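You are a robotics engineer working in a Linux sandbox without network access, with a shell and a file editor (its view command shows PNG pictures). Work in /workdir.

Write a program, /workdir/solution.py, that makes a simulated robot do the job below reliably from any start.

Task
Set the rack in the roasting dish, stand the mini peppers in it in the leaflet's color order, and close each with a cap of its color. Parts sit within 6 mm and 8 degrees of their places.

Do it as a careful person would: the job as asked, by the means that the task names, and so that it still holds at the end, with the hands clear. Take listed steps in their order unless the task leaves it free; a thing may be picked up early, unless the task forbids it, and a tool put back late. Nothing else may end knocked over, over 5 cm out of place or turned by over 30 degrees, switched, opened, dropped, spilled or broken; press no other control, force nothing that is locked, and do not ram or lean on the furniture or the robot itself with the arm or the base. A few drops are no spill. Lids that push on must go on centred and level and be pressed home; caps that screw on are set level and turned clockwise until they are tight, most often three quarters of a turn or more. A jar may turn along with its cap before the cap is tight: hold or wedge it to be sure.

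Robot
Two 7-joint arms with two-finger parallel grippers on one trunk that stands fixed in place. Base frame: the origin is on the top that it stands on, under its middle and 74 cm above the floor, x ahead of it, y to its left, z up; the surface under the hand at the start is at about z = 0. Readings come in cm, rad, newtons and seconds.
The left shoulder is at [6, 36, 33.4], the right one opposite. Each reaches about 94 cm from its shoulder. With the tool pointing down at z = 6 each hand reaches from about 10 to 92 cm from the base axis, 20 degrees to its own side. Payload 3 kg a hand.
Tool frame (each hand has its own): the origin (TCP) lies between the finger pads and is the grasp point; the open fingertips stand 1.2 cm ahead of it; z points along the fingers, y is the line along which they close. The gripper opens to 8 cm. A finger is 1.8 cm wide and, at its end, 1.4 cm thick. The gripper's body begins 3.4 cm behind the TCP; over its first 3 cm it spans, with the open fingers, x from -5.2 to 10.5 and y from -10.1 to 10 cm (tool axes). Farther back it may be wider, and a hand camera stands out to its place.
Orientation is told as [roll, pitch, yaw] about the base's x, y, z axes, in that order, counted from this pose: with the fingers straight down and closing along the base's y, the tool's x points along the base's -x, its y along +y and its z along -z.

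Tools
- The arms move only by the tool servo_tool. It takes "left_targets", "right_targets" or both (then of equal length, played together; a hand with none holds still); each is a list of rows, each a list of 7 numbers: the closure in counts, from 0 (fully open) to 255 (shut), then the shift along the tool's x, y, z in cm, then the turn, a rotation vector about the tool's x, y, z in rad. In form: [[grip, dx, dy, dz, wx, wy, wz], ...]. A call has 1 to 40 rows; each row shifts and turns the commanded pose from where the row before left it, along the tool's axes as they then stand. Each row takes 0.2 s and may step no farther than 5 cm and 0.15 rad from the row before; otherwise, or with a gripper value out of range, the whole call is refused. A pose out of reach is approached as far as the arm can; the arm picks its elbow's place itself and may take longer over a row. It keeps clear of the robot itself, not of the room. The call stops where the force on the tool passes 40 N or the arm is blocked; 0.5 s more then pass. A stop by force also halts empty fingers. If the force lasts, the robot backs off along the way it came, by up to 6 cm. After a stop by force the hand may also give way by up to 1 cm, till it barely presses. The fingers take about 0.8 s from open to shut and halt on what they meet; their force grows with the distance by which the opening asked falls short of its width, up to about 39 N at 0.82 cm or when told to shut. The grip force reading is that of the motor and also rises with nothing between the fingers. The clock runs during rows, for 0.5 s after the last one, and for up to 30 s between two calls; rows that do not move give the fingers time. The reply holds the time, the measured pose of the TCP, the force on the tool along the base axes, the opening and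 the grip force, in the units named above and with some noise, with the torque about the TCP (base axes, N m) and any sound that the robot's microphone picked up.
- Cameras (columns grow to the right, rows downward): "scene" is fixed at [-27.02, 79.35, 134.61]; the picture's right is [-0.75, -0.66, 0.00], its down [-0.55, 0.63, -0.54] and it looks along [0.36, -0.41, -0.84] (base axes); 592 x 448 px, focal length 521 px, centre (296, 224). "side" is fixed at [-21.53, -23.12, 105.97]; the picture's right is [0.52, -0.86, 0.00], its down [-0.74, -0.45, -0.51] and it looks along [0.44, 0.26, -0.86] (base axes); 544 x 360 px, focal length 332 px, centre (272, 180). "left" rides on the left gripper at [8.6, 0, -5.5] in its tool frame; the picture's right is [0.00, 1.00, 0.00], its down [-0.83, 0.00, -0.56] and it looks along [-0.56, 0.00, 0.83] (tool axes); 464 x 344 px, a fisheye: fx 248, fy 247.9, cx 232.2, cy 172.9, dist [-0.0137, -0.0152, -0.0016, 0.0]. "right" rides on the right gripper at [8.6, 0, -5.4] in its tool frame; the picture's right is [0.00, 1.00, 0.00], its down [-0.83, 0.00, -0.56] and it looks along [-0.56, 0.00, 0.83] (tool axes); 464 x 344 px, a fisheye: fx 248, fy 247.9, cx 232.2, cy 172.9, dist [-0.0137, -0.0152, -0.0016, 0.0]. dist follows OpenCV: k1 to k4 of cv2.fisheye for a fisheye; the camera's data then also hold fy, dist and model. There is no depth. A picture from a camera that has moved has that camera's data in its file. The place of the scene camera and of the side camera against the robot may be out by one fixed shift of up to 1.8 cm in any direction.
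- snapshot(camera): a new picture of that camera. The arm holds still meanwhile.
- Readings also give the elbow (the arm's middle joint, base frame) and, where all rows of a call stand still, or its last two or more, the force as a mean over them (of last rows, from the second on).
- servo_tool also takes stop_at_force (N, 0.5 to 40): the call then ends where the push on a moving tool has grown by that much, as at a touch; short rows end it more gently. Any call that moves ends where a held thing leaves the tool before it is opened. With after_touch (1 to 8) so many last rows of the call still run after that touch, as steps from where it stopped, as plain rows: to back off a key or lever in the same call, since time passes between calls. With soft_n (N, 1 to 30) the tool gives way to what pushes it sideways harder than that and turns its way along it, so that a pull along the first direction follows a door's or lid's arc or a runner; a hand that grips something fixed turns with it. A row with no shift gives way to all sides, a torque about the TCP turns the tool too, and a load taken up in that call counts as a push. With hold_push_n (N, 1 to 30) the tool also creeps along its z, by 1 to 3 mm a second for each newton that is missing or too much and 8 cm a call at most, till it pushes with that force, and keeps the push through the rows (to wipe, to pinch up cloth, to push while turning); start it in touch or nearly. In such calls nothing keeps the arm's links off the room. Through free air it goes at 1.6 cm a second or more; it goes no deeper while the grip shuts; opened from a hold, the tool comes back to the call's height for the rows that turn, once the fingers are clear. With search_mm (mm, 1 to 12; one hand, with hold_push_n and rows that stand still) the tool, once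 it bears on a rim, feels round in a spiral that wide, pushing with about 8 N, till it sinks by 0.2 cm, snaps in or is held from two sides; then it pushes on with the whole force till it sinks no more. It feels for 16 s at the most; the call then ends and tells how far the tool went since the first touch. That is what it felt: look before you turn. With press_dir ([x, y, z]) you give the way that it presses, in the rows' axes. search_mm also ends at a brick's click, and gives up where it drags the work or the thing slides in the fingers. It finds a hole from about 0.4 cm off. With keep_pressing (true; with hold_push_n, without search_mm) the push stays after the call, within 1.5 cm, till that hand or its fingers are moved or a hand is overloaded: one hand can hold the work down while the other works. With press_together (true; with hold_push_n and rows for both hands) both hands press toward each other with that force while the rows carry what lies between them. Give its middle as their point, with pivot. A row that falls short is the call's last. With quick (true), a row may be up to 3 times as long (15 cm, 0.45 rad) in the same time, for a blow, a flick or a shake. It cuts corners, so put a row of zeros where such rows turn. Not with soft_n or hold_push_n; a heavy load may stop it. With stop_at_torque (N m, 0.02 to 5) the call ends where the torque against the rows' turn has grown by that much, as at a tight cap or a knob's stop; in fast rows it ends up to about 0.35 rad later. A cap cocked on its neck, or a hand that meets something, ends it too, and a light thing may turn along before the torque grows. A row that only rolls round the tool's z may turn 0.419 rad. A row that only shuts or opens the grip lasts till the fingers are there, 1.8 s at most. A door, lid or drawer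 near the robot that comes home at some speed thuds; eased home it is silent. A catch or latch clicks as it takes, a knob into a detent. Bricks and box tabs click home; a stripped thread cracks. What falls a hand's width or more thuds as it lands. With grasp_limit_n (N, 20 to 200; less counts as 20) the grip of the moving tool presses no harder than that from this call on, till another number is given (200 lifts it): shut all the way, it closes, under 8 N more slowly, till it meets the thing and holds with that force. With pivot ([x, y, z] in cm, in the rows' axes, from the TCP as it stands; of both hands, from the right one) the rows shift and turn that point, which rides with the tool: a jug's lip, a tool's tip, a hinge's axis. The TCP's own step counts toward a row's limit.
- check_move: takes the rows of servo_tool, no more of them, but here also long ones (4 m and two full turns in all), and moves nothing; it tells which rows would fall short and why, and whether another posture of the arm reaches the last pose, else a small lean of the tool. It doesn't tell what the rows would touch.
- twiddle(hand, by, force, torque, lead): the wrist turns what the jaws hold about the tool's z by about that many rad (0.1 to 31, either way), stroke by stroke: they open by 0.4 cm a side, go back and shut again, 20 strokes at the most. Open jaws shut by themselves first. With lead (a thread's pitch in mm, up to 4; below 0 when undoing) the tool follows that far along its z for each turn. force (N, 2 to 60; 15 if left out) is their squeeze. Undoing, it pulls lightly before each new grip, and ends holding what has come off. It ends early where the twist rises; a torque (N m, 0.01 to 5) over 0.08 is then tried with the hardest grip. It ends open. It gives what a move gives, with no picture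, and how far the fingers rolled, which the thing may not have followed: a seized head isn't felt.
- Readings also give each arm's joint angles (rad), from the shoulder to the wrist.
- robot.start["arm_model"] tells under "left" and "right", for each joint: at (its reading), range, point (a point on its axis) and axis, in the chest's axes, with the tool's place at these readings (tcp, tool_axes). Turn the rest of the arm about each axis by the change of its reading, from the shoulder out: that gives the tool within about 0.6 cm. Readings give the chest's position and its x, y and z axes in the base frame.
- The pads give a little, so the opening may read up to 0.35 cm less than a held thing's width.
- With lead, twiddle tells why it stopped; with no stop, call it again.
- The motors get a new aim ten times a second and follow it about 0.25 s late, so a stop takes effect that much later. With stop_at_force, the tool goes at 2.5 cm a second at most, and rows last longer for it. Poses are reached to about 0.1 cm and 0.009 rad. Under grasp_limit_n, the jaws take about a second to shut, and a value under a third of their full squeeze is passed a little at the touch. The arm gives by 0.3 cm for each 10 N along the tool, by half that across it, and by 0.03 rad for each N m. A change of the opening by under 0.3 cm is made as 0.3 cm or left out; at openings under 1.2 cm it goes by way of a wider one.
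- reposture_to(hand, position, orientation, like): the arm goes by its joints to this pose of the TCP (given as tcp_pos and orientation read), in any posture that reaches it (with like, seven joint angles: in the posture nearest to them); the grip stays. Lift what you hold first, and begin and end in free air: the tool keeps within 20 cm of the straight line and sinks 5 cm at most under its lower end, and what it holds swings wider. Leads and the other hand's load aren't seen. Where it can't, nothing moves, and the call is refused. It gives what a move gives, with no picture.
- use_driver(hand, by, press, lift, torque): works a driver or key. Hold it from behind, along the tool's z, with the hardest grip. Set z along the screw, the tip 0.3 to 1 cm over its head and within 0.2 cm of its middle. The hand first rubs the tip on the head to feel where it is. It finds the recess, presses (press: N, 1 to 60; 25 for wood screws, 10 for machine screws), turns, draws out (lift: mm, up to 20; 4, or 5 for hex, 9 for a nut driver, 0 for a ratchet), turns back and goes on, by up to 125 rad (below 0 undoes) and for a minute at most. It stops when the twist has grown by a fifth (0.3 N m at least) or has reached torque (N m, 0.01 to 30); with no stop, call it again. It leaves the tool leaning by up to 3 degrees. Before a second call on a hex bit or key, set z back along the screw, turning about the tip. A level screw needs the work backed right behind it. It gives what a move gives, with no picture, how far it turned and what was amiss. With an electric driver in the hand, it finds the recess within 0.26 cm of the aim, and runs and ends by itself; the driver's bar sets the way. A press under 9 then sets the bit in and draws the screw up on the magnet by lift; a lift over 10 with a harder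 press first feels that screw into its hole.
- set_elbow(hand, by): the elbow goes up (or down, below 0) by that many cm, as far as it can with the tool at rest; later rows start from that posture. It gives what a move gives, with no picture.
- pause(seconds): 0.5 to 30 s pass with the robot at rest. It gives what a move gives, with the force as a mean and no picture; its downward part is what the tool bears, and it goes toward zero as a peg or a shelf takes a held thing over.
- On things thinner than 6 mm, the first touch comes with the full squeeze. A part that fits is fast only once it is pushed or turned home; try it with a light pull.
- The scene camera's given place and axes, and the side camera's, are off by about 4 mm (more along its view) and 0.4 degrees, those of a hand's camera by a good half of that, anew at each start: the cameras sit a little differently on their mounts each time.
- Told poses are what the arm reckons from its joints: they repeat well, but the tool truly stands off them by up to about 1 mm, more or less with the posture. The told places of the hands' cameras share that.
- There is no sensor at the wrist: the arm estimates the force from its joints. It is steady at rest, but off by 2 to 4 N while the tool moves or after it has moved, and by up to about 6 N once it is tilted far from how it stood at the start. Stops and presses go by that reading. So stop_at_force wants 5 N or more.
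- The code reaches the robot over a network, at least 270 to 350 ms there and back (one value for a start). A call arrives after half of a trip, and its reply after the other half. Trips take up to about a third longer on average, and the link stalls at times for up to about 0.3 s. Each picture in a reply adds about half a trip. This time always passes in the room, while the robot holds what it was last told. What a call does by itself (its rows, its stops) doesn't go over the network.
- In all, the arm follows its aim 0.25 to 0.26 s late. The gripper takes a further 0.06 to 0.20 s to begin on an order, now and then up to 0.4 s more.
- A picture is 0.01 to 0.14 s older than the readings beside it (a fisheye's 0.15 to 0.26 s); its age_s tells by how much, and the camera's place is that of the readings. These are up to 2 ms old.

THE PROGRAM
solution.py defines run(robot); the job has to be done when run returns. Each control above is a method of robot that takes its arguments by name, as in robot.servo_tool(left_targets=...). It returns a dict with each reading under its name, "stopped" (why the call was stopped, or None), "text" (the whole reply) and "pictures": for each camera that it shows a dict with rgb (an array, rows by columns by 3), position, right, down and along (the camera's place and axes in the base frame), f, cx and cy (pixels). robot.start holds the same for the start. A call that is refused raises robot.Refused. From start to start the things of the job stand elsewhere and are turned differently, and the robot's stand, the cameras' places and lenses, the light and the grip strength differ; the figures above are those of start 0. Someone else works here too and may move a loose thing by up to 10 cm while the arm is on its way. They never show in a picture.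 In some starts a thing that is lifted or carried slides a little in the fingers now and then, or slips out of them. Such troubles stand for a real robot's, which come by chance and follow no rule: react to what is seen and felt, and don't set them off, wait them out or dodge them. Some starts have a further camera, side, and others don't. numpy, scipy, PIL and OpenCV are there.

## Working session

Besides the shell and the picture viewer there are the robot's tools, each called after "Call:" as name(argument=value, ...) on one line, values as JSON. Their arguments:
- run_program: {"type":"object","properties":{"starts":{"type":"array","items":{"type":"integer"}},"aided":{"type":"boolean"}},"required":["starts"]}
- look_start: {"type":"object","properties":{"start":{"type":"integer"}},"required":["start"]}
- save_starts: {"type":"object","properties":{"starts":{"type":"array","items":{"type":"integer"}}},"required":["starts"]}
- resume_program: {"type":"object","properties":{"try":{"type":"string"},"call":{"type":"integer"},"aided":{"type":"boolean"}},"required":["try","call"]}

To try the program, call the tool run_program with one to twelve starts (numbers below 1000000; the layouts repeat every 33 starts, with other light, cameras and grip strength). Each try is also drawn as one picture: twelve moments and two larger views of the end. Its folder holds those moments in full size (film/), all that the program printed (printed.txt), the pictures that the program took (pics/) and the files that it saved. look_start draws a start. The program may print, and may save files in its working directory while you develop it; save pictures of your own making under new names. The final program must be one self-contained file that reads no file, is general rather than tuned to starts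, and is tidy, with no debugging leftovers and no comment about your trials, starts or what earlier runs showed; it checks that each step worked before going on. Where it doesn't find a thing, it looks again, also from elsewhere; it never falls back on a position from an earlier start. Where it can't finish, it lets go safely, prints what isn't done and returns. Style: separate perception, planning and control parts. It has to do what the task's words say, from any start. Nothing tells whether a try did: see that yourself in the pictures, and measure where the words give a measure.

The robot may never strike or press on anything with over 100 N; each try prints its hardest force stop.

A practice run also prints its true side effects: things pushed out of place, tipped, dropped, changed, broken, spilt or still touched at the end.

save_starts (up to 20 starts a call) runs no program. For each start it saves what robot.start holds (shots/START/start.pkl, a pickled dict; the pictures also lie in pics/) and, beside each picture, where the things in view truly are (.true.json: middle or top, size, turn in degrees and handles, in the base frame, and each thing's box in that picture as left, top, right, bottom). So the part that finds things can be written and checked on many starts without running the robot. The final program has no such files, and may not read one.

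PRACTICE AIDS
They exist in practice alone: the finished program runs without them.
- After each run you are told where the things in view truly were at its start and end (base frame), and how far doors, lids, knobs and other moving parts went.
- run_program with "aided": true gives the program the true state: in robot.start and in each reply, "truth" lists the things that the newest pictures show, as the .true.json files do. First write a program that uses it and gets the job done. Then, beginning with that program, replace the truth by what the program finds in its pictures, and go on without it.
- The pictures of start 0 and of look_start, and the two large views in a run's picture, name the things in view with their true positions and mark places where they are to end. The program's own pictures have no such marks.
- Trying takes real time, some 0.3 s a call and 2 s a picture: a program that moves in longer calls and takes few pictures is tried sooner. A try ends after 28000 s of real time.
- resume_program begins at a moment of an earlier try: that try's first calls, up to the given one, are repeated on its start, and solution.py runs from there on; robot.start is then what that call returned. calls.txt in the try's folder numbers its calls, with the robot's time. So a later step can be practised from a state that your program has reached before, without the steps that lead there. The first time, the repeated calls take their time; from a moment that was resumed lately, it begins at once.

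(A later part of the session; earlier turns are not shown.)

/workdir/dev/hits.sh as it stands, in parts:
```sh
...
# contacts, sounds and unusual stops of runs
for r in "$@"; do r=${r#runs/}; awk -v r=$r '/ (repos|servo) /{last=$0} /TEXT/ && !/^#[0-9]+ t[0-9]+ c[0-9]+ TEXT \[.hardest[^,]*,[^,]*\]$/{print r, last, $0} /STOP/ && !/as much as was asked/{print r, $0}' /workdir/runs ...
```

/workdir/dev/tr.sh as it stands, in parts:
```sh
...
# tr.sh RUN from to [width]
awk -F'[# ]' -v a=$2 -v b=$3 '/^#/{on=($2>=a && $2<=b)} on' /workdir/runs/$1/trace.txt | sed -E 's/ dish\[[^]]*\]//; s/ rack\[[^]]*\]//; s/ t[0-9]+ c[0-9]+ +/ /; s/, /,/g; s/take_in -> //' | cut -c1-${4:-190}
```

```bash
cd /workdir; awk -F'[# ]' '/^#/{on=($2>=372 && $2<=423)} on' runs/054_start348/trace.txt | sed -E 's/ t[0-9]+ c[0-9]+ +/ /; s/, /,/g; s/take_in -> //' | cut -c1-170;  grep -o "^#[0-9]* .*dish\[[^]]*\] rack\[[^]]*\]" runs/054_start348/trace.txt | sed -E 's/ t[0-9]+.*dish/ dish/' | uniq -f1 | tail -12; sed -n '/^def tally/,/^def /p;/^class Outline/,/^def /p;/^RACK_EDGES/,/^$/p' src/25_things.py
```

```text
#372 servo left [35.09,6.24,14.37] gap 4.47 F [2.4,0.4,-1.8]   
#373 servo left [35.08,6.09,7.37] gap 4.47 F [2.7,-0.3,-2.0] {'stop_at_force': 8.0}  
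#373 release orange cap c[35.02,6.01,6.81] tilt0 s0.96 v1
#374 servo left [35.08,6.09,7.38] gap 5.68 F [2.7,-0.2,-1.8]   
#375 servo left [35.07,6.09,16.42] gap 5.68 F [1.3,-1.6,-4.2]   
#376 pic75 9P 8C dish[31.25,18.21,-92.32] rack[31.23,18.09,0.4,-92.86]
#376 next_move -> red cap hole None cost 17.7
#377 repos left [47.89,20.11,25.59] gap 5.68 F [1.6,-2.0,-0.9]   
#378 repos left [51.07,40.32,35.5] gap 5.68 F [1.8,-1.8,-1.5]   
#379 repos left [41.96,61.02,43.41] gap 5.68 F [3.2,-2.1,-1.7]   
#380 repos right [37.9,-1.72,12.08] gap 7.66 F [-0.8,0.8,0.9]   
#381 servo right [37.91,-1.75,12.08] gap 6.67 F [-0.8,0.8,0.8]   
#382 pic76 9P 8C dish[31.25,18.21,-92.32] rack[31.23,18.09,0.4,-92.86]
#382 take red cap c[37.87,-1.75,2.35] tilt129 s0.98 v3 | right tcp[37.9,-1.8,3.1] z[-0.26,0.28,-0.92] cost14.4 | right tcp[34.0,-16.0,4.1] z[-0.17,0.0,-0.98] cost1.4
#383 servo right [37.86,-1.73,9.12] gap 6.67 F [-0.2,0.0,0.6]   
#384 servo right [37.83,-1.77,3.17] gap 6.67 F [-0.1,0.5,0.1] {'stop_at_force': 8.0}  
#385 servo right [37.83,-1.46,3.34] gap 4.67 F [-0.7,7.2,5.7] {'grasp_limit_n': 20}  
#386 servo right [37.82,-1.81,12.19] gap 1.28 F [-0.5,-0.3,-1.0]   
#387 servo right [37.81,-1.8,12.19] gap 8.0 F [-0.6,-0.1,-0.8]   
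#387 search 
#388 repos right [39.15,-1.25,25.82] gap 8.0 F [-0.6,-0.2,-0.9]   
#389 pic77 9P 8C dish[31.25,18.21,-92.32] rack[31.23,18.09,0.4,-92.86]
#390 repos right [42.12,-1.9,20.52] gap 8.0 F [-1.2,0.4,-0.2]   
#391 repos right [43.07,-1.13,16.72] gap 8.0 F [-0.8,-0.6,0.6]   
#392 pic78 9P 8C dish[31.25,18.21,-92.32] rack[31.23,18.09,0.4,-92.86]
#392 next_move -> orange cap hole 0 cost 3.3
#393 repos right [39.26,2.48,16.47] gap 8.0 F [-0.3,0.3,-0.5]   
#394 repos right [35.02,5.88,16.5] gap 8.0 F [-0.4,-0.6,-0.6]   
#395 servo right [35.04,5.88,16.51] gap 6.99 F [-0.5,-0.7,-0.6]   
#396 pic79 9P 8C dish[31.25,18.21,-92.32] rack[31.23,18.09,0.4,-92.86]
#396 take orange cap c[34.83,5.63,6.6] tilt14 s0.93 v3 | right tcp[34.9,5.8,7.5] z[-0.08,-0.23,-0.97] cost0.5 | right tcp[35.0,6.1,7.5] z[0.0,0.0,-1.0] cost0.4
#397 servo right [34.89,5.8,13.53] gap 6.99 F [-0.8,0.3,-0.4]   
#398 servo right [34.91,5.88,7.61] gap 6.99 F [-1.5,0.4,-0.7] {'stop_at_force': 8.0}  
#399 servo right [34.9,5.86,7.59] gap 4.49 F [-1.5,0.3,-0.6] {'grasp_limit_n': 20}  
#400 servo right [34.9,5.87,16.66] gap 4.49 F [-2.0,1.4,0.0]   
#400 plan_place -> right tcp[35.0,6.1,7.5] z[0.0,0.0,-1.0] cost0.4
#401 repos right [35.06,6.09,16.52] gap 4.49 F [-0.1,-0.8,-0.6]   
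#402 pic80 9P 7C dish[31.25,18.21,-92.32] rack[31.23,18.09,0.4,-92.86] LOAD orange cap c[34.98,5.99,15.57] tilt8 s0.92 v1 intool[-0.04,0.01,2.14]
#402 plan_place -> right tcp[35.2,6.3,7.4] z[-0.08,-0.12,-0.99] cost0.5
#403 servo right [35.16,6.2,14.7] gap 4.49 F [-0.6,0.4,0.4]   
#404 servo right [35.14,6.35,7.94] gap 4.49 F [0.0,-0.7,1.4] {'stop_at_force': 8.0}  
#404 release orange cap c[34.98,6.14,7.02] tilt0 s0.92 v1
#405 servo right [35.17,6.34,7.82] gap 5.71 F [-0.2,0.7,1.2]   
#406 servo right [35.11,6.4,16.78] gap 5.71 F [0.1,-0.4,-2.0]   
#407 pic81 9P 8C dish[31.25,18.21,-92.32] rack[31.23,18.09,0.4,-92.86]
#407 next_move -> orange cap hole 0 cost 0.9
#408 repos right [34.9,6.08,16.53] gap 5.71 F [-1.6,0.3,-1.0]   
#409 servo right [34.89,6.11,16.55] gap 6.99 F [-0.5,0.4,-0.6]   
#410 pic82 9P 8C dish[31.25,18.21,-92.32] rack[31.23,18.09,0.4,-92.86]
#411 repos right [42.11,-40.4,43.39] gap 6.99 F [-1.8,1.4,-1.6]   
#412 repos left [34.55,7.33,20.87] gap 5.68 F [1.5,-0.7,-0.6]   
#413 pic83 9P 8C dish[31.25,18.21,-92.32] rack[31.23,18.09,0.4,-92.86]
#414 repos left [41.85,61.12,43.44] gap 5.68 F [1.3,-2.1,-2.9]   
#415 repos right [34.84,5.76,16.56] gap 6.99 F [-0.7,0.7,-0.1]   
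#416 pic84 9P 8C dish[31.25,18.21,-92.32] rack[31.23,18.09,0.4,-92.86]
#416 take orange cap c[34.93,6.38,6.6] tilt14 s0.97 v1 | right tcp[34.9,6.2,7.5] z[0.05,0.24,-0.97] cost0.5 | right tcp[35.0,6.1,7.5] z[0.0,0.0,-1.0] cost0.4
#417 servo right [34.87,6.12,13.48] gap 6.99 F [-0.3,0.5,-0.1]   
#418 servo right [34.92,6.22,7.52] gap 6.99 F [-0.5,1.1,0.0] {'stop_at_force': 8.0}  
#419 servo right [34.92,6.21,7.49] gap 4.44 F [-0.4,1.1,0.3] {'grasp_limit_n': 20}  
#420 servo right [34.85,6.21,16.52] gap 4.44 F [-0.9,0.6,-0.4]   
#420 plan_place -> right tcp[35.0,6.1,7.4] z[-0.0,-0.0,-1.0] cost0.6
#421 repos right [35.07,6.04,16.42] gap 4.44 F [-1.4,0.0,-1.3]   
#422 pic85 9P 7C dish[31.25,18.21,-92.32] rack[31.23,18.09,0.4,-92.86] LOAD orange cap c[35.0,6.16,15.7] tilt4 s0.97 v1 intool[-0.05,0.03,1.92]
#422 plan_place -> right tcp[34.9,5.7,7.2] z[-0.04,0.06,-1.0] cost0.9
#423 servo right [34.82,5.74,14.47] gap 4.44 F [-0.3,0.1,0.9]   
#37 dish[31.29, 18.1, -92.45] rack[27.57, 60.2, 0.0, -91.94]
#40 dish[31.29, 18.1, -92.45] rack[27.56, 60.2, 0.0, -91.92]
#54 dish[31.32, 18.09, -92.42] rack[31.28, 18.01, 0.4, -92.64]
#65 dish[31.27, 18.13, -92.42] rack[31.25, 18.1, 0.4, -92.66]
#70 dish[31.32, 18.12, -92.44] rack[31.29, 18.07, 0.4, -92.67]
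#114 dish[31.33, 18.08, -92.33] rack[31.28, 17.96, 0.4, -92.62]
#119 dish[31.32, 18.08, -92.35] rack[31.27, 17.97, 0.4, -92.61]
#128 dish[31.35, 18.12, -92.4] rack[31.3, 18.04, 0.4, -92.7]
#133 dish[31.32, 18.1, -92.51] rack[31.29, 18.07, 0.4, -92.79]
#157 dish[31.24, 18.17, -92.96] rack[31.23, 18.16, 0.4, -92.89]
#162 dish[31.25, 18.14, -92.86] rack[31.21, 18.11, 0.4, -92.9]
#206 dish[31.25, 18.21, -92.32] rack[31.23, 18.09, 0.4, -92.86]
class Outline:
    """Edges of a rigid thing. Each row has a point, the way along the edge and the way out."""
    edges: np.ndarray
    signal: str             # the map that is higher inside the edges, if any
    walled: bool = False    # whether walls go down from the edges and blur those that face the camera

    def at(self, T):
        """The edges' points and the ways along and out of them, for any array of poses."""
        along, out = (self.edges[:, column] @ np.swapaxes(T[..., :3, :3], -1, -2) for column in (1, 2))
        return apply(T, self.edges[:, 0]), along, out


def side(start, end, out, spacing=1.0):
RACK_EDGES = Outline(np.concatenate([rectangle(RACK_HALF, RACK_TOP), hole_edges()]), "pale")
RACK_EDGES_ANYWHERE, RACK_EDGES_IN_DISH = Outline(RACK_EDGES.edges, None), Outline(hole_edges(), None)
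BOARD_EDGES = {half: Outline(rectangle(half, BOARD_TOP), "light", walled=True) for half in BOARD_HALVES}
SHEET_EDGES = Outline(sheet_edges(), "pale")
WALL_EDGES = Outline(np.concatenate([side((0, 2, 0), (0, 45, 0), (1, 0, 0)),
                                     side((-2, 0, 0), (-45, 0, 0), (0, -1, 0))]), "warm")

def tally(outline, views, T, clarity=0.0):
    """At how many of the outline's points the pictures have an edge, and how many are in sight."""
    found = gather_outline(outline, views, T, 0.6)
    return (sum(np.sum((np.abs(edges.offsets) < 0.3) & (edges.clarity > clarity)) for edges in found),
            sum(len(edges.points) for edges in found))


def support(outline, views, T):
```

```bash
cd /workdir/dev; python3 ov.py 054_start348 3 1.15 76 77 86 88 89 90
```

```text
(no output)
```

View /workdir/view/a.png

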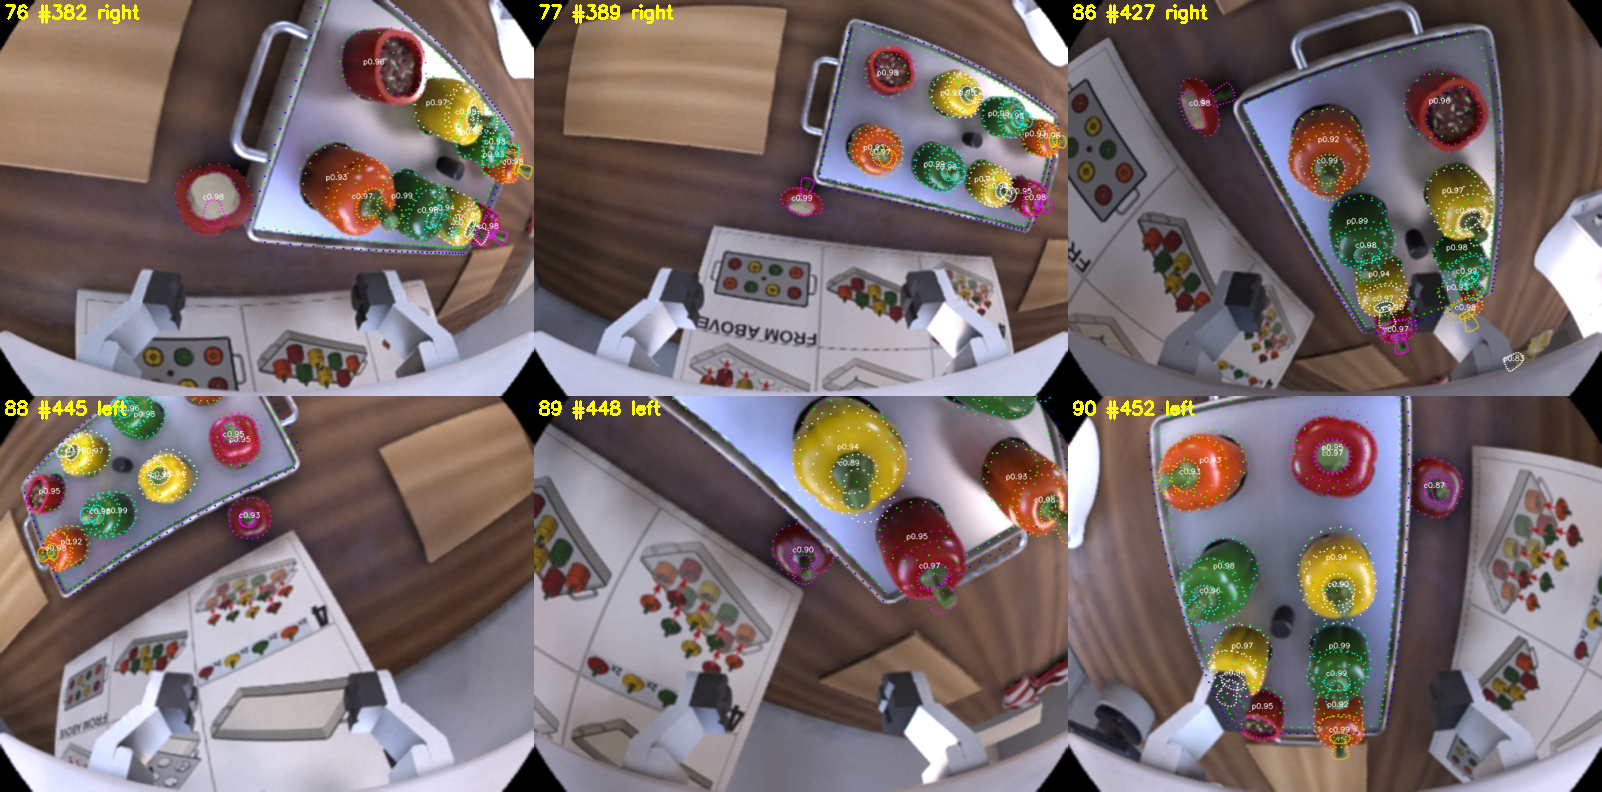

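```bash
cd /workdir; wc -l src/*; ls runs | tail -12
```

```text
   121 src/00_head.py
   196 src/10_model.py
   199 src/20_view.py
   229 src/25_things.py
   380 src/30_parts.py
   174 src/35_eyes.py
   149 src/40_arm.py
   125 src/45_solids.py
   163 src/50_plan.py
   370 src/60_transfer.py
    82 src/70_control.py
   484 src/80_job.py
  2672 total
050_start339
051_start339
052_start339
053_start339
054_start344
054_start345
054_start346
054_start347
054_start348
054_start349
054_start350
054_start351
```

```bash
cd /workdir; cat src/80_job*
```

```text
# ----------------------------------------------------------------------------------------------
# The job
# ----------------------------------------------------------------------------------------------

OVERVIEWS = ((36, -28), (38, 18), (38, 62))
SEARCH_SPOTS = ((22, -8), (24, -40), (52, -38), (50, -10), (20, 20), (24, 60), (54, 56), (46, 76), (40, 36))
TOUCH, STRIDE, PATIENCE = 8.0, 1.3, 20
SQUEEZE = {RACK: 40, PEPPER: 20, CAP: 20}


@dataclass
class Load:
    """A part in a hand, with its pose in the tool's frame."""
    pick: Stop
    part: Part
    in_tool: np.ndarray
    width: float

    @property
    def hand(self):
        return self.pick.hand


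class Job:
    """Looks, plans and moves in turn, always going on from what the pictures last showed."""

    def __init__(self, robot):
        self.control, self.world = Control(robot), World()
        self.arms = self.control.arms
        self.mounts = {hand: np.eye(4) for hand in HANDS}
        self.casts = {hand: [] for hand in HANDS}       # the colour cast of each picture so far
        self.shunned = {hand: [] for hand in HANDS}     # postures from which something failed
        self.rests, self.recent, self.load = {}, [], None
        self.last_spot = None                           # of the part in work
        self.unfound = {PEPPER: 0, CAP: 0}              # how many the last search has missed
        self.approved = False                           # by a last look at the filled dish
        self.rng = np.random.default_rng(0)

    # Moving about ------------------------------------------------------------------------------

    def holds(self, hand):
        return self.load is not None and self.load.hand == hand

    def holds_rack(self):
        return self.load is not None and self.load.part.shape is RACK

    def carried(self):
        return replace(self.load.part, pose=self.control.tool(self.load.hand) @ self.load.in_tool)

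    def space(self, hand):
        solids = world_solids(self.world)
        if self.load and not self.holds(hand):
            solids += part_solids(self.carried())
        return Space(self.arms, hand, self.control.postures(), solids)

    def spheres(self, hand):
        spheres = hand_balls(self.control.gap(hand))
        if self.holds(hand):
            return np.vstack([spheres, placed(self.load.in_tool, part_balls(self.load.part.shape))])
        return spheres

    def planner(self):
        return Planner(self.arms, self.control.postures(), self.rests, self.shunned)

    def go(self, hand, goal):
        """Take the arm to a posture along a free path. A load is carried low, and the rack level."""
        barred = []
        level = 0.35 if self.holds(hand) and self.holds_rack() else None
        headrooms = (6.0, 14.0, np.inf) if self.holds(hand) else (np.inf,)
        for _ in range(5):
            space = self.space(hand)
            if travel(space.q, goal) < 0.05:
                return
            path = space.route(goal, self.spheres(hand), self.rng, barred, level, headrooms)
            if path is None:
                break
            for q in path:
                if not self.stride_to(hand, q):
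                    barred.append((self.control.postures()[hand], q))
                    break
            if space.arm.akin(self.control.postures()[hand], goal):
                return
        self.shunned[hand].append(goal)
        raise NoWay(f"the {hand} arm found no free way")

    def stride_to(self, hand, goal):
        """Go straight to a posture, in strides too short for the robot to pick a way of its own."""
        start = self.control.postures()[hand]
        for q in np.linspace(start, goal, 2 + int(np.abs(goal - start).max() / STRIDE))[1:]:
            before = self.control.postures()[hand]
            if not self.control.repose(hand, q):
                return False
            self.check_move(hand, before)
            if not self.arms[hand].akin(self.control.postures()[hand], q):
                return False
        return True

    def make_room_for(self, hand):
        other = other_hand(hand)
        if other in self.rests and not self.holds(other):
            self.go(other, self.rests[other])

    def slide(self, hand, goal):
        before = self.control.postures()[hand]
        self.control.slide(hand, goal)
        self.check_move(hand, before)

    def lift(self, stop):
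        self.slide(stop.hand, raised(self.control.tool(stop.hand), stop.rise))

    def check_move(self, hand, before):
        """After a bump, go back to where the move began and keep away from there."""
        bumped, arm = self.control.bumped(), self.arms[hand]
        if bumped:
            arm.bumps.append(arm.link_balls(self.control.postures()[hand])[0])
            self.control.repose(hand, before)
        self.check_load()
        if bumped:
            raise NoWay(f"the {hand} arm met something")

    def check_load(self):
        if self.load is None:
            return
        if not self.control.lost_hold() and self.control.gap(self.load.hand) > 0.5 * self.load.width:
            return
        hand, part = self.load.hand, self.carried()
        self.load, self.recent, self.last_spot = None, [], part.centre[:2]
        self.control.open(hand)
        if part.shape is RACK:
            self.world.rack = flat_pose(*part.centre[:2], yaw_of(part.pose))
            self.world.doubts |= {"dish", "rack"}
        raise StepFailed(f"the {part} slipped out of the fingers")

    # Looking -----------------------------------------------------------------------------------

    def picture(self, hand):
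        """A picture from where the hand is; it also shows how the hand holds its load."""
        control, load = self.control, self.load
        screens = screen_solids(self.arms, hand, control.postures())
        if self.world.leaflet is not None:
            screens += leaflet_solids(self.world.leaflet)
        view = View(control.picture(hand), hand, control.tool(hand), control.gap(hand), self.mounts[hand],
                    screens, self.casts[hand])
        self.casts[hand].append(view.cast)
        if self.holds(hand):
            seen = find_in_hand(self.world, view, self.carried())
            load.part = seen
            if seen.score > 0.5:
                load.in_tool = np.linalg.inv(view.tool) @ seen.pose
        if load:
            mark_carried(view, self.carried())
        return view

    def take_in(self, view, dish_confirmed=True):
        update_parts(self.world, view, self.recent, dish_confirmed)
        self.recent = self.recent[-3:] + [view]

    def look(self, hand):
        self.study(self.picture(hand))

    def study(self, view):
        """Update the world by a new picture, and clear up any doubt that it raises."""
        dish_confirmed = update_furnishings(self.world, view)
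        if not self.world.doubts:
            self.take_in(view, dish_confirmed)
        self.clear_up()

    def clear_up(self):
        """Find the dish and the rack anew, from above, if they may have been moved."""
        world = self.world
        if world.doubts and self.holds_rack():
            self.go(self.load.hand, self.load.pick.hover)
        for name in sorted(world.doubts):
            find_again = find_dish_again if name == "dish" else find_rack_again
            for heading, distance in ((0.0, 34), (0.7, 34), (-0.7, 42), (0.0, 34)):
                hand = self.aim(getattr(world, name)[:3, 3], distance, slant=0.2, heading=heading)
                view = hand and self.picture(hand)
                if view and find_again(world, view):
                    self.take_in(view)
                    break
                self.recent = []
            world.doubts.remove(name)

    def lookers(self, point):
        """The hands that could look at a point, the handiest first."""
        if self.load:
            return [other_hand(self.load.hand) if self.holds_rack() else self.load.hand]
        return sorted(HANDS, key=lambda hand: abs(np.linalg.norm(self.arms[hand].shoulder[:2] - point[:2]) - 30))

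    def aim(self, target, distance, hands=None, **options):
        """Bring a hand's camera to bear on a point. Gives that hand, or None."""
        target = np.array(target, float)
        for hand in hands or self.lookers(target):
            self.make_room_for(hand)
            for q in self.space(hand).lookouts(target, distance, self.spheres(hand), **options):
                with suppress(NoWay):
                    self.go(hand, q)
                    return hand
        return None

    def look_at(self, target, distance, **options):
        hand = self.aim(target, distance, **options)
        if hand:
            self.look(hand)

    # Getting to know the table -----------------------------------------------------------------

    def survey(self):
        views = self.find_furnishings()
        self.rests = {hand: self.space(hand).rest(self.world.corner) for hand in HANDS}
        self.read_leaflet()
        for hand in self.lookers(self.world.rack[:3, 3])[::-1]:
            views += self.calibrate(hand)
        for view in views:
            remount([view], self.mounts[view.hand])
            view.screens += leaflet_solids(self.world.leaflet)
            self.take_in(view)
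        for _, board in self.world.boards:
            for heading in (-0.7, 0.7):
                self.look_at(board[:3, 3], 32, slant=0.35, heading=heading)

    def find_furnishings(self):
        world, views = self.world, []
        for count, spot in enumerate(OVERVIEWS + SEARCH_SPOTS, 1):
            hand = self.aim((*spot, 0), 42, ["left" if spot[1] > 0 else "right"], slant=0.2, heading=0.0)
            views += [self.picture(hand)] if hand else []
            if count >= len(OVERVIEWS):
                find_furnishings(world, views)
                found = all(T is not None for T in (world.rack, world.dish, world.leaflet))
                if found and (len(world.boards) == len(BOARD_HALVES) or count > 6):
                    return views
        raise StepFailed("the dish, the rack or the leaflet is not to be seen")

    def calibrate(self, hand):
        """Find how the hand's camera sits, from pictures of the dish with the hand turned."""
        for _ in range(3):
            views = [self.picture(hand) for heading in (-1.4, 0.0, 1.4)
                     if self.aim(self.world.dish[:3, 3], 30, [hand], slant=0.1, heading=heading)]
            if len(views) < 2:
                break
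            find_dish_again(self.world, views[1])
            mount, dish = calibrate(views, self.world.dish)
            if min(support(DISH_EDGES, [view], dish) for view in views) > GOOD_SUPPORT:
                self.mounts[hand], self.world.dish = mount, dish
                return views
        return []

    def read_leaflet(self):
        for across, distance in ((-12, 24), (-12, 18), (0, 32), (10, 24)):
            hand = self.aim(apply(self.world.leaflet, [on_sheet(across, 7.0)])[0], distance, HANDS[::-1],
                            slant=0.6, heading=yaw_of(self.world.leaflet))
            self.world.order = hand and read_order(self.picture(hand), self.world.leaflet)
            if self.world.order:
                return
        raise StepFailed("the leaflet's colour order can't be read")

    def search(self, shape):
        """Look round the table, first where the last part was, until every open hole has its part."""
        heading = self.rng.uniform(-0.8, 0.8)
        spots = sorted((self.world.dish[:2, 3], *OVERVIEWS, *SEARCH_SPOTS),
                       key=lambda spot: np.linalg.norm(spot - self.last_spot))
        for spot in (self.last_spot, *spots):
            self.look_at((*spot, 0), 34, slant=0.15, heading=heading)
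            for part in list(self.world.parts):
                if not part.proven and np.linalg.norm(part.centre[:2] - spot) < 25.0 and self.world.missing(shape):
                    self.make_sure_of(part)
            if not self.world.missing(shape):
                return

    def is_fresh(self, part):
        return part in self.world.parts and any(view in part.views for view in self.recent[-3:])

    def look_closely_at(self, part):
        self.look_at(part.centre, 22, slant=0.45, away_from=part.views[-1].eye if part.views else None)

    def make_sure_of(self, part):
        """Look at a part from close by and from another side, unless it has just been seen well."""
        if part in self.world.parts and not (self.is_fresh(part) and len(part.views) > 1 and part.score > GOOD_MATCH):
            self.look_closely_at(part)

    # Carrying ----------------------------------------------------------------------------------

    def is_above(self, stop):
        return self.arms[stop.hand].akin(self.control.postures()[stop.hand], stop.hover, HOVER_PLAY)

    def hover_over(self, stop):
        self.make_room_for(stop.hand)
        self.go(stop.hand, stop.hover)
        if not self.load:
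            self.control.open(stop.hand, stop.gap)
        self.look(stop.hand)

    def line_up(self, move, goals):
        """Go over the part and look, until the hand is above the grip that is planned for what it saw."""
        transfer, part = move.transfer, move.transfer.part
        for attempt in range(4):
            self.hover_over(transfer.pick)
            if part.shape is RACK:
                part = self.world.rack_part()
            elif attempt == 0:
                self.make_sure_of(part)
            if part.shape is not RACK and not self.is_fresh(part):
                raise StepFailed(f"the {part} is not where it was")
            pick = transfer.pick
            transfer = self.planner().transfer(self.world, part, goals(part), [pick.hand], move.rough)
            if transfer is None:
                self.shunned[pick.hand].append(pick.hover)
                raise StepFailed(f"the {part} can't be taken as it lies")
            if self.is_above(transfer.pick):
                return transfer
        raise StepFailed(f"no steady way to take the {part} was found")

    def take(self, transfer):
        pick, part, control = transfer.pick, transfer.part, self.control
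        hand = pick.hand
        control.open(hand, pick.gap)
        self.slide(hand, raised(pick.tool, min(pick.rise, HOVER - 3)))
        if control.lower(hand, pick.tool, TOUCH) > 0.35:
            self.back_off(transfer, f"a finger touched something on its way to the {part}")
        gap = control.close(hand, SQUEEZE[part.shape])
        misfit, (least, most) = gap - transfer.grips.width, transfer.grips.misfit
        if not least < misfit < most:
            self.back_off(transfer, f"the fingers closed to {gap:.1f} cm on the {part}")
        in_tool = pick.skew @ np.linalg.inv(control.tool(hand)) @ part.pose
        sunk = -misfit * in_tool[1, 2] * (part.shape is PEPPER)     # of one pad, into the pepper's mouth
        in_tool[1, 3] += sunk / 2 - apply(in_tool, [part.shape.middle * UP])[0, 1]
        self.load, self.recent = Load(pick, part, in_tool, gap + 2 * abs(sunk)), []
        self.world = self.world.without(part)
        self.lift(pick)

    def back_off(self, transfer, reason):
        pick = transfer.pick
        self.control.open(pick.hand, pick.gap)
        self.lift(pick)
        self.shunned[pick.hand].append(pick.hover)
        self.recent = []
        if transfer.part.shape is RACK:
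            self.world.doubts.add("rack")
        self.look(pick.hand)
        raise StepFailed(reason)

    def plan_place(self, goals):
        load = self.load
        return self.planner().place(self.world, load.hand, load.part, np.linalg.inv(load.in_tool), load.width, goals)

    def put(self, goals):
        """Carry the load over one of its goals(part), look, set it down and let go."""
        hand, control, looked = self.load.hand, self.control, False
        for _ in range(8):
            place = self.plan_place(goals(self.load.part))
            if place is None:
                break
            if not (looked and self.is_above(place)):
                with suppress(NoWay):
                    self.hover_over(place)
                    if self.holds_rack():
                        self.look_at(self.world.dish[:3, 3], 34, slant=0.8)
                    looked = True
                continue
            end = raised(place.tool, 0.3 if on_a_pepper(self.load.part.shape, place.part_pose) else -0.05)
            self.slide(hand, raised(end, HOVER - 2))
            short = control.lower(hand, end, TOUCH)
            self.check_load()
            if short < 0.4:
                return self.release(place)
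            self.slide(hand, raised(place.tool, HOVER))
            self.shunned[hand].append(place.hover)
            if self.holds_rack():
                self.world.doubts.add("dish")
            looked = False
        raise StepFailed(f"the {self.load.part} could not be set down there")

    def release(self, stop):
        """Let go, draw up and see that the part has stayed behind."""
        load, part = self.load, replace(self.carried(), views=[], score=GOOD_MATCH, proven=True, stuck=False)
        self.control.open(load.hand, stop.gap)
        self.load, self.recent, self.last_spot = None, [], part.centre[:2]
        if part.shape is RACK:
            level = DISH_FLOOR * within(self.world.dish, (2.0, 2.0), part.centre)
            self.world.rack = flat_pose(*part.pose[:2, 3], yaw_of(part.pose), level)
        else:
            pepper = self.world.pepper_under(part)
            part.pose = atop(pepper) if pepper else part.pose
            self.world.parts.append(part)
        self.lift(stop)
        view = self.picture(load.hand)
        if clings(self.world, view, replace(part, pose=view.tool @ load.in_tool)):
            if self.control.close(load.hand, SQUEEZE[part.shape]) > 0.5 * load.width:
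                self.load, self.world = load, self.world.without(part)
                raise StepFailed(f"the {part} clung to a finger")
            self.control.open(load.hand, stop.gap)
        self.study(view)

    def put_aside(self):
        """Set the load down on a free spot, or else back where it came from."""
        part = self.carried()
        for upright in () if part.shape is RACK else (True, False):
            for goals in set_down_poses(self.world, part, self.arms, part.centre, upright):
                if self.plan_place(goals):
                    return self.put(lambda _: goals)
        hand, pick = self.load.hand, self.load.pick
        self.make_room_for(hand)
        self.go(hand, pick.hover)
        self.control.lower(hand, pick.tool, TOUCH)
        return self.release(pick)

    # The steps ---------------------------------------------------------------------------------

    def carry_out(self, move):
        def goals(part):
            poses = move.goals(self.world, part)
            if poses is None:
                raise StepFailed(f"the {part} need not go there after all")
            return poses

        self.last_spot = move.transfer.part.centre[:2]
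        self.take(self.line_up(move, goals))
        if self.holds_rack():
            self.look(self.load.hand)
        self.put(goals)

    def step(self):
        self.clear_up()
        shape = self.world.next_shape()
        if self.load:
            return self.put_aside()
        if not self.world.undone():
            return self.inspect()
        if shape is not RACK:
            if self.world.missing(shape) > self.unfound[shape] or not self.world.loose(shape):
                self.search(shape)
            self.unfound[shape] = self.world.missing(shape)
        move = self.planner().next_move(self.world)
        if move is None:
            for part in self.world.loose(shape):
                self.look_closely_at(part)
                part.stuck = True
            raise StepFailed(f"no {shape.name} can be brought to its place")
        return self.carry_out(move)

    def inspect(self):
        """Check the filled dish from low down, where a cocked cap shows best, and from above."""
        views = []
        for slant, heading in ((1.0, -0.6), (1.0, 0.6), (0.3, 0.0)):
            hand = self.aim(self.world.dish[:3, 3] + 5 * UP, 25, slant=slant, heading=heading)
            views += [self.picture(hand)] if hand else []
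        if views:
            self.study(views[-1])
            check_caps(self.world, views)
        self.approved = not self.world.undone()

    def work(self):
        self.survey()
        fewest, idle, told = len(self.world.undone()), 0, None
        while not self.approved and idle < PATIENCE:
            try:
                self.step()
            except StepFailed as reason:
                if str(reason) != told:
                    told = str(reason)
                    print(f"Trying again: {told}.")
            left = len(self.world.undone())
            fewest, idle = (left, 0) if left < fewest else (fewest, idle + 1)

    def stand_back(self):
        """Put down what is still held, and draw both arms clear."""
        for _ in range(3):
            with suppress(StepFailed):
                if self.load:
                    self.put_aside()
                for hand in self.rests:
                    self.go(hand, self.rests[hand])
                return


def run(robot):
    job = Job(robot)
    try:
        job.work()
    except StepFailed as reason:
        print(f"Giving up: {reason}.")
    job.stand_back()
    undone = job.world.undone()
    print(f"Not in place: {', '.join(undone)}." if undone else "The job is done.")
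```

```bash
cd /workdir; cat src/35_eyes*
```

```text
# ----------------------------------------------------------------------------------------------
# Perception: keeping the world up to date
# ----------------------------------------------------------------------------------------------

FAIR_SUPPORT, GOOD_SUPPORT, FAIR_LIKENESS = 0.4, 0.5, 0.6
STAYS_PUT = springs((0.2, 0.2, 1e-3), (1e-4, 1e-4, 0.015))
ANYHOW = springs((5.0, 5.0, 2.0), (0.15, 0.15, 0.3))


def table_spots(yaws):
    return grid(np.arange(10, 72, 2), np.arange(-64, 92, 2), np.radians(yaws))


def find_furnishings(world, views):
    """Look for whichever of rack, dish, walls, leaflet and boards is still unknown."""
    def if_likely(outline, T):
        return T if T is not None and likeness(outline, views, T) > FAIR_LIKENESS else None

    any_way = table_spots(np.arange(-180, 0, 7.5))
    if world.rack is None:
        world.rack = if_likely(RACK_EDGES, locate(RACK_EDGES, views, any_way))
    if world.dish is None:
        dish = locate(DISH_EDGES, views, clear_of([world.rack], any_way))
        world.dish = None if dish is None else if_likely(DISH_EDGES, best_lengthwise(views, dish))
    world.corner = find_corner(views)
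    if world.leaflet is None:
        spots = table_spots(np.arange(-45, 46, 7.5))
        spots = spots[(spots[:, 0] > 26) & (spots[:, 0] < world.corner[0] - 10)]
        world.leaflet = if_likely(SHEET_EDGES, locate(SHEET_EDGES, views, spots))
    while world.rack is not None and world.dish is not None:
        spots = clear_of([world.rack, world.dish, *dict(world.boards).values()], any_way)
        found = {half: if_likely(outline, locate(outline, views, spots))
                 for half, outline in BOARD_EDGES.items() if half not in dict(world.boards)}
        found = [(half, T) for half, T in found.items() if T is not None]
        if not found:
            break
        world.boards.append(max(found, key=lambda board: likeness(BOARD_EDGES[board[0]], views, board[1])))


def sighting(outline, view, T, enough):
    """The pose as a new picture sharpens it, and whether the picture confirms it (None: can't tell)."""
    distance = np.linalg.norm(T[:3, 3] - view.eye)
    if distance > 48.0 or tally(outline, [view], T)[1] < 25:
        return T, None
    sharper = refine_outline(outline, [view], T, STAYS_PUT, (0.6, 0.4, 0.3))
    hits, in_sight = tally(outline, [view], sharper, clarity=0.5)
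    if hits < enough * in_sight:
        return T, False if distance < 40.0 else None
    return sharper if distance < 40.0 else T, True


def update_furnishings(world, view):
    """Sharpen dish and rack by a picture, or doubt them. Gives whether it shows the dish unmoved."""
    mark(view, view.crowded, world, world.parts)
    seated, verdicts = world.rack_seated(), {}
    if world.rack is not None:
        rack, verdicts["rack"] = sighting(RACK_EDGES_IN_DISH if seated else RACK_EDGES_ANYWHERE, view, world.rack, 0.8)
        if seated:
            world.dish = rack @ np.linalg.inv(world.rack) @ world.dish
        world.rack = rack
    dish, verdicts["dish"] = sighting(DISH_EDGES, view, world.dish, 0.55)
    if not world.filled() or verdicts["rack"]:
        world.dish = dish
    if seated and verdicts["rack"]:
        return True
    world.doubts |= {name for name, verdict in verdicts.items() if verdict is False}
    return bool(verdicts["dish"])


def spots_round(T):
    shifts = np.arange(-12, 13, 1.5)
    return grid(shifts, shifts, np.radians(np.arange(-30, 31, 6))) + (*T[:2, 3], yaw_of(T))


def shift_between(T, other):
    """About how far the ends of a long thing lie apart at two poses."""
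    return np.linalg.norm(difference(T, other) * (1, 1, 1, 15, 15, 15))


def find_dish_again(world, view):
    """Find the dish near its last place; what is in it has gone along. Gives whether it had stayed."""
    view.crowded[:] = 0
    stayed = refine_outline(DISH_EDGES, [view], world.dish, STAYS_PUT, (0.6, 0.4, 0.3))
    dish = locate(DISH_EDGES, [view], spots_round(world.dish))
    dish = best_lengthwise([view], stayed if dish is None else dish)
    if dish_merit([view], dish) < dish_merit([view], stayed) + 0.15:
        dish = stayed
    if support(DISH_EDGES, [view], dish) < FAIR_SUPPORT:
        return False
    moved, move = shift_between(dish, world.dish) > 0.6, dish @ np.linalg.inv(world.dish)
    if moved:
        world.rack = move @ world.rack if world.rack_seated() else world.rack
        for part in filter(world.in_dish, world.parts):
            part.pose, part.views = move @ part.pose, []
    if moved or not world.filled():
        world.dish = dish
    return not moved


def find_rack_again(world, view):
    """Find the rack near its last place, be it on something. Gives whether it had stayed."""
    if world.filled():
        return find_dish_again(world, view)
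    x, y, yaw = *world.rack[:2, 3], yaw_of(world.rack)
    starts = [world.rack, locate(RACK_EDGES, [view], spots_round(world.rack)), world.rack_seat(world.rack)]
    starts += [flat_pose(x + dx, y + dy, yaw, z) for dx, dy, z in grid((-2, 0, 2), (-2, 0, 2), (0.5, 3.0))]
    fits = [refine_outline(RACK_EDGES_ANYWHERE, [view], T, ANYHOW, (1.5, 1.5, 1.0, 0.7, 0.5, 0.3))
            for T in starts if T is not None]
    rack = max(fits, key=partial(support, RACK_EDGES_ANYWHERE, [view]))
    if support(RACK_EDGES_ANYWHERE, [view], rack) < GOOD_SUPPORT:
        return False
    if tilt_of(rack) < 0.03 and rack[2, 3] < 0.9:
        level = DISH_FLOOR * within(world.dish, (2.0, 2.0), rack[:3, 3])
        rack = refine_outline(RACK_EDGES_ANYWHERE, [view], flat_pose(*rack[:2, 3], yaw_of(rack), level))
    moved, world.rack = shift_between(rack, world.rack) > 0.8, rack
    return not moved


def find_in_hand(world, view, part):
    """A carried part as the picture of the hand that holds it shows it; it may have slid or swung."""
    if part.shape is RACK:
        stiffness = springs((0.4, 0.4, 0.4), (0.05, 0.05, 0.1))

        def fit(start):
            T = refine_outline(RACK_EDGES_ANYWHERE, [view], start, stiffness, (1.0, 0.7, 0.5, 0.3, 0.2, 0.2))
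            return replace(part, pose=T, score=support(RACK_EDGES_ANYWHERE, [view], T))

        return best_after_slides(fit, view.tool, part.pose, (0, 0.6), (0, -0.12, 0.12), enough=0.8)

    stiffness = springs((0.3, 0.1, 0.3), (0.1, 0.25, 0.1), view.tool[:3, :3])
    spin = np.r_[0, 0, 0, part.pose[:3, 2]]
    stiffness -= 0.98 * np.outer(stiffness @ spin, stiffness @ spin) / (spin @ stiffness @ spin)
    backdrop = Backdrop(replace(world, rack=None), view, part, world.parts)

    def fit(start):
        reaches = (0.8, 0.6, 0.4, 0.3, 0.2, 0.2)
        return fit_part(replace(part, pose=start), [backdrop], reaches, lambda _: start, stiffness)

    drops = (0, 0.7, 1.4, 2.1) if part.shape is PEPPER else (0, 0.5)
    seen = best_after_slides(fit, view.tool, part.pose, drops, (0, -0.3, 0.3), enough=0.9)
    seen.add_tint(backdrop.tint(seen) * (seen.score > FAIR_MATCH))
    return seen


def best_after_slides(fit, tool, T, drops, swings, enough):
    """The fit from a held pose or, if clearly better, from where a slide in the fingers would leave it."""
    best = None
    for swing, drop in grid(swings, drops):
        seen = fit(raised(tool @ pose(rotation=turn((0, 1, 0), swing)) @ np.linalg.inv(tool) @ T, -drop))
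        if best is None or seen.score > best.score + 0.05:
            best = seen
        if best.score > enough:
            break
    return best


def clings(world, view, part):
    """Whether a part that was let go is still where the hand held it, on one finger or the other."""
    backdrop = Backdrop(replace(world, rack=None), view, part, [])
    return part.shape is not RACK and any(
        backdrop.match(replace(part, pose=pose(side * view.tool[:3, 1]) @ part.pose)) > 0.6 for side in (-0.6, 0, 0.6))


def mark_carried(view, part):
    """Rule the carried part out of a picture, so that it isn't taken for something on the table."""
    points = grid(*[(-half - 0.3, half + 0.3) for half in RACK_HALF], (0, RACK_TOP))
    if part.shape is RACK:
        points = apply(part.pose, np.linspace(points[:, None], points[None], 9).reshape(-1, 3))
    else:
        points = part.centre + 1.15 * (body_points(part) - part.centre)
    if view.faces(part.centre):
        view.fill(view.carried, points, 1)
```

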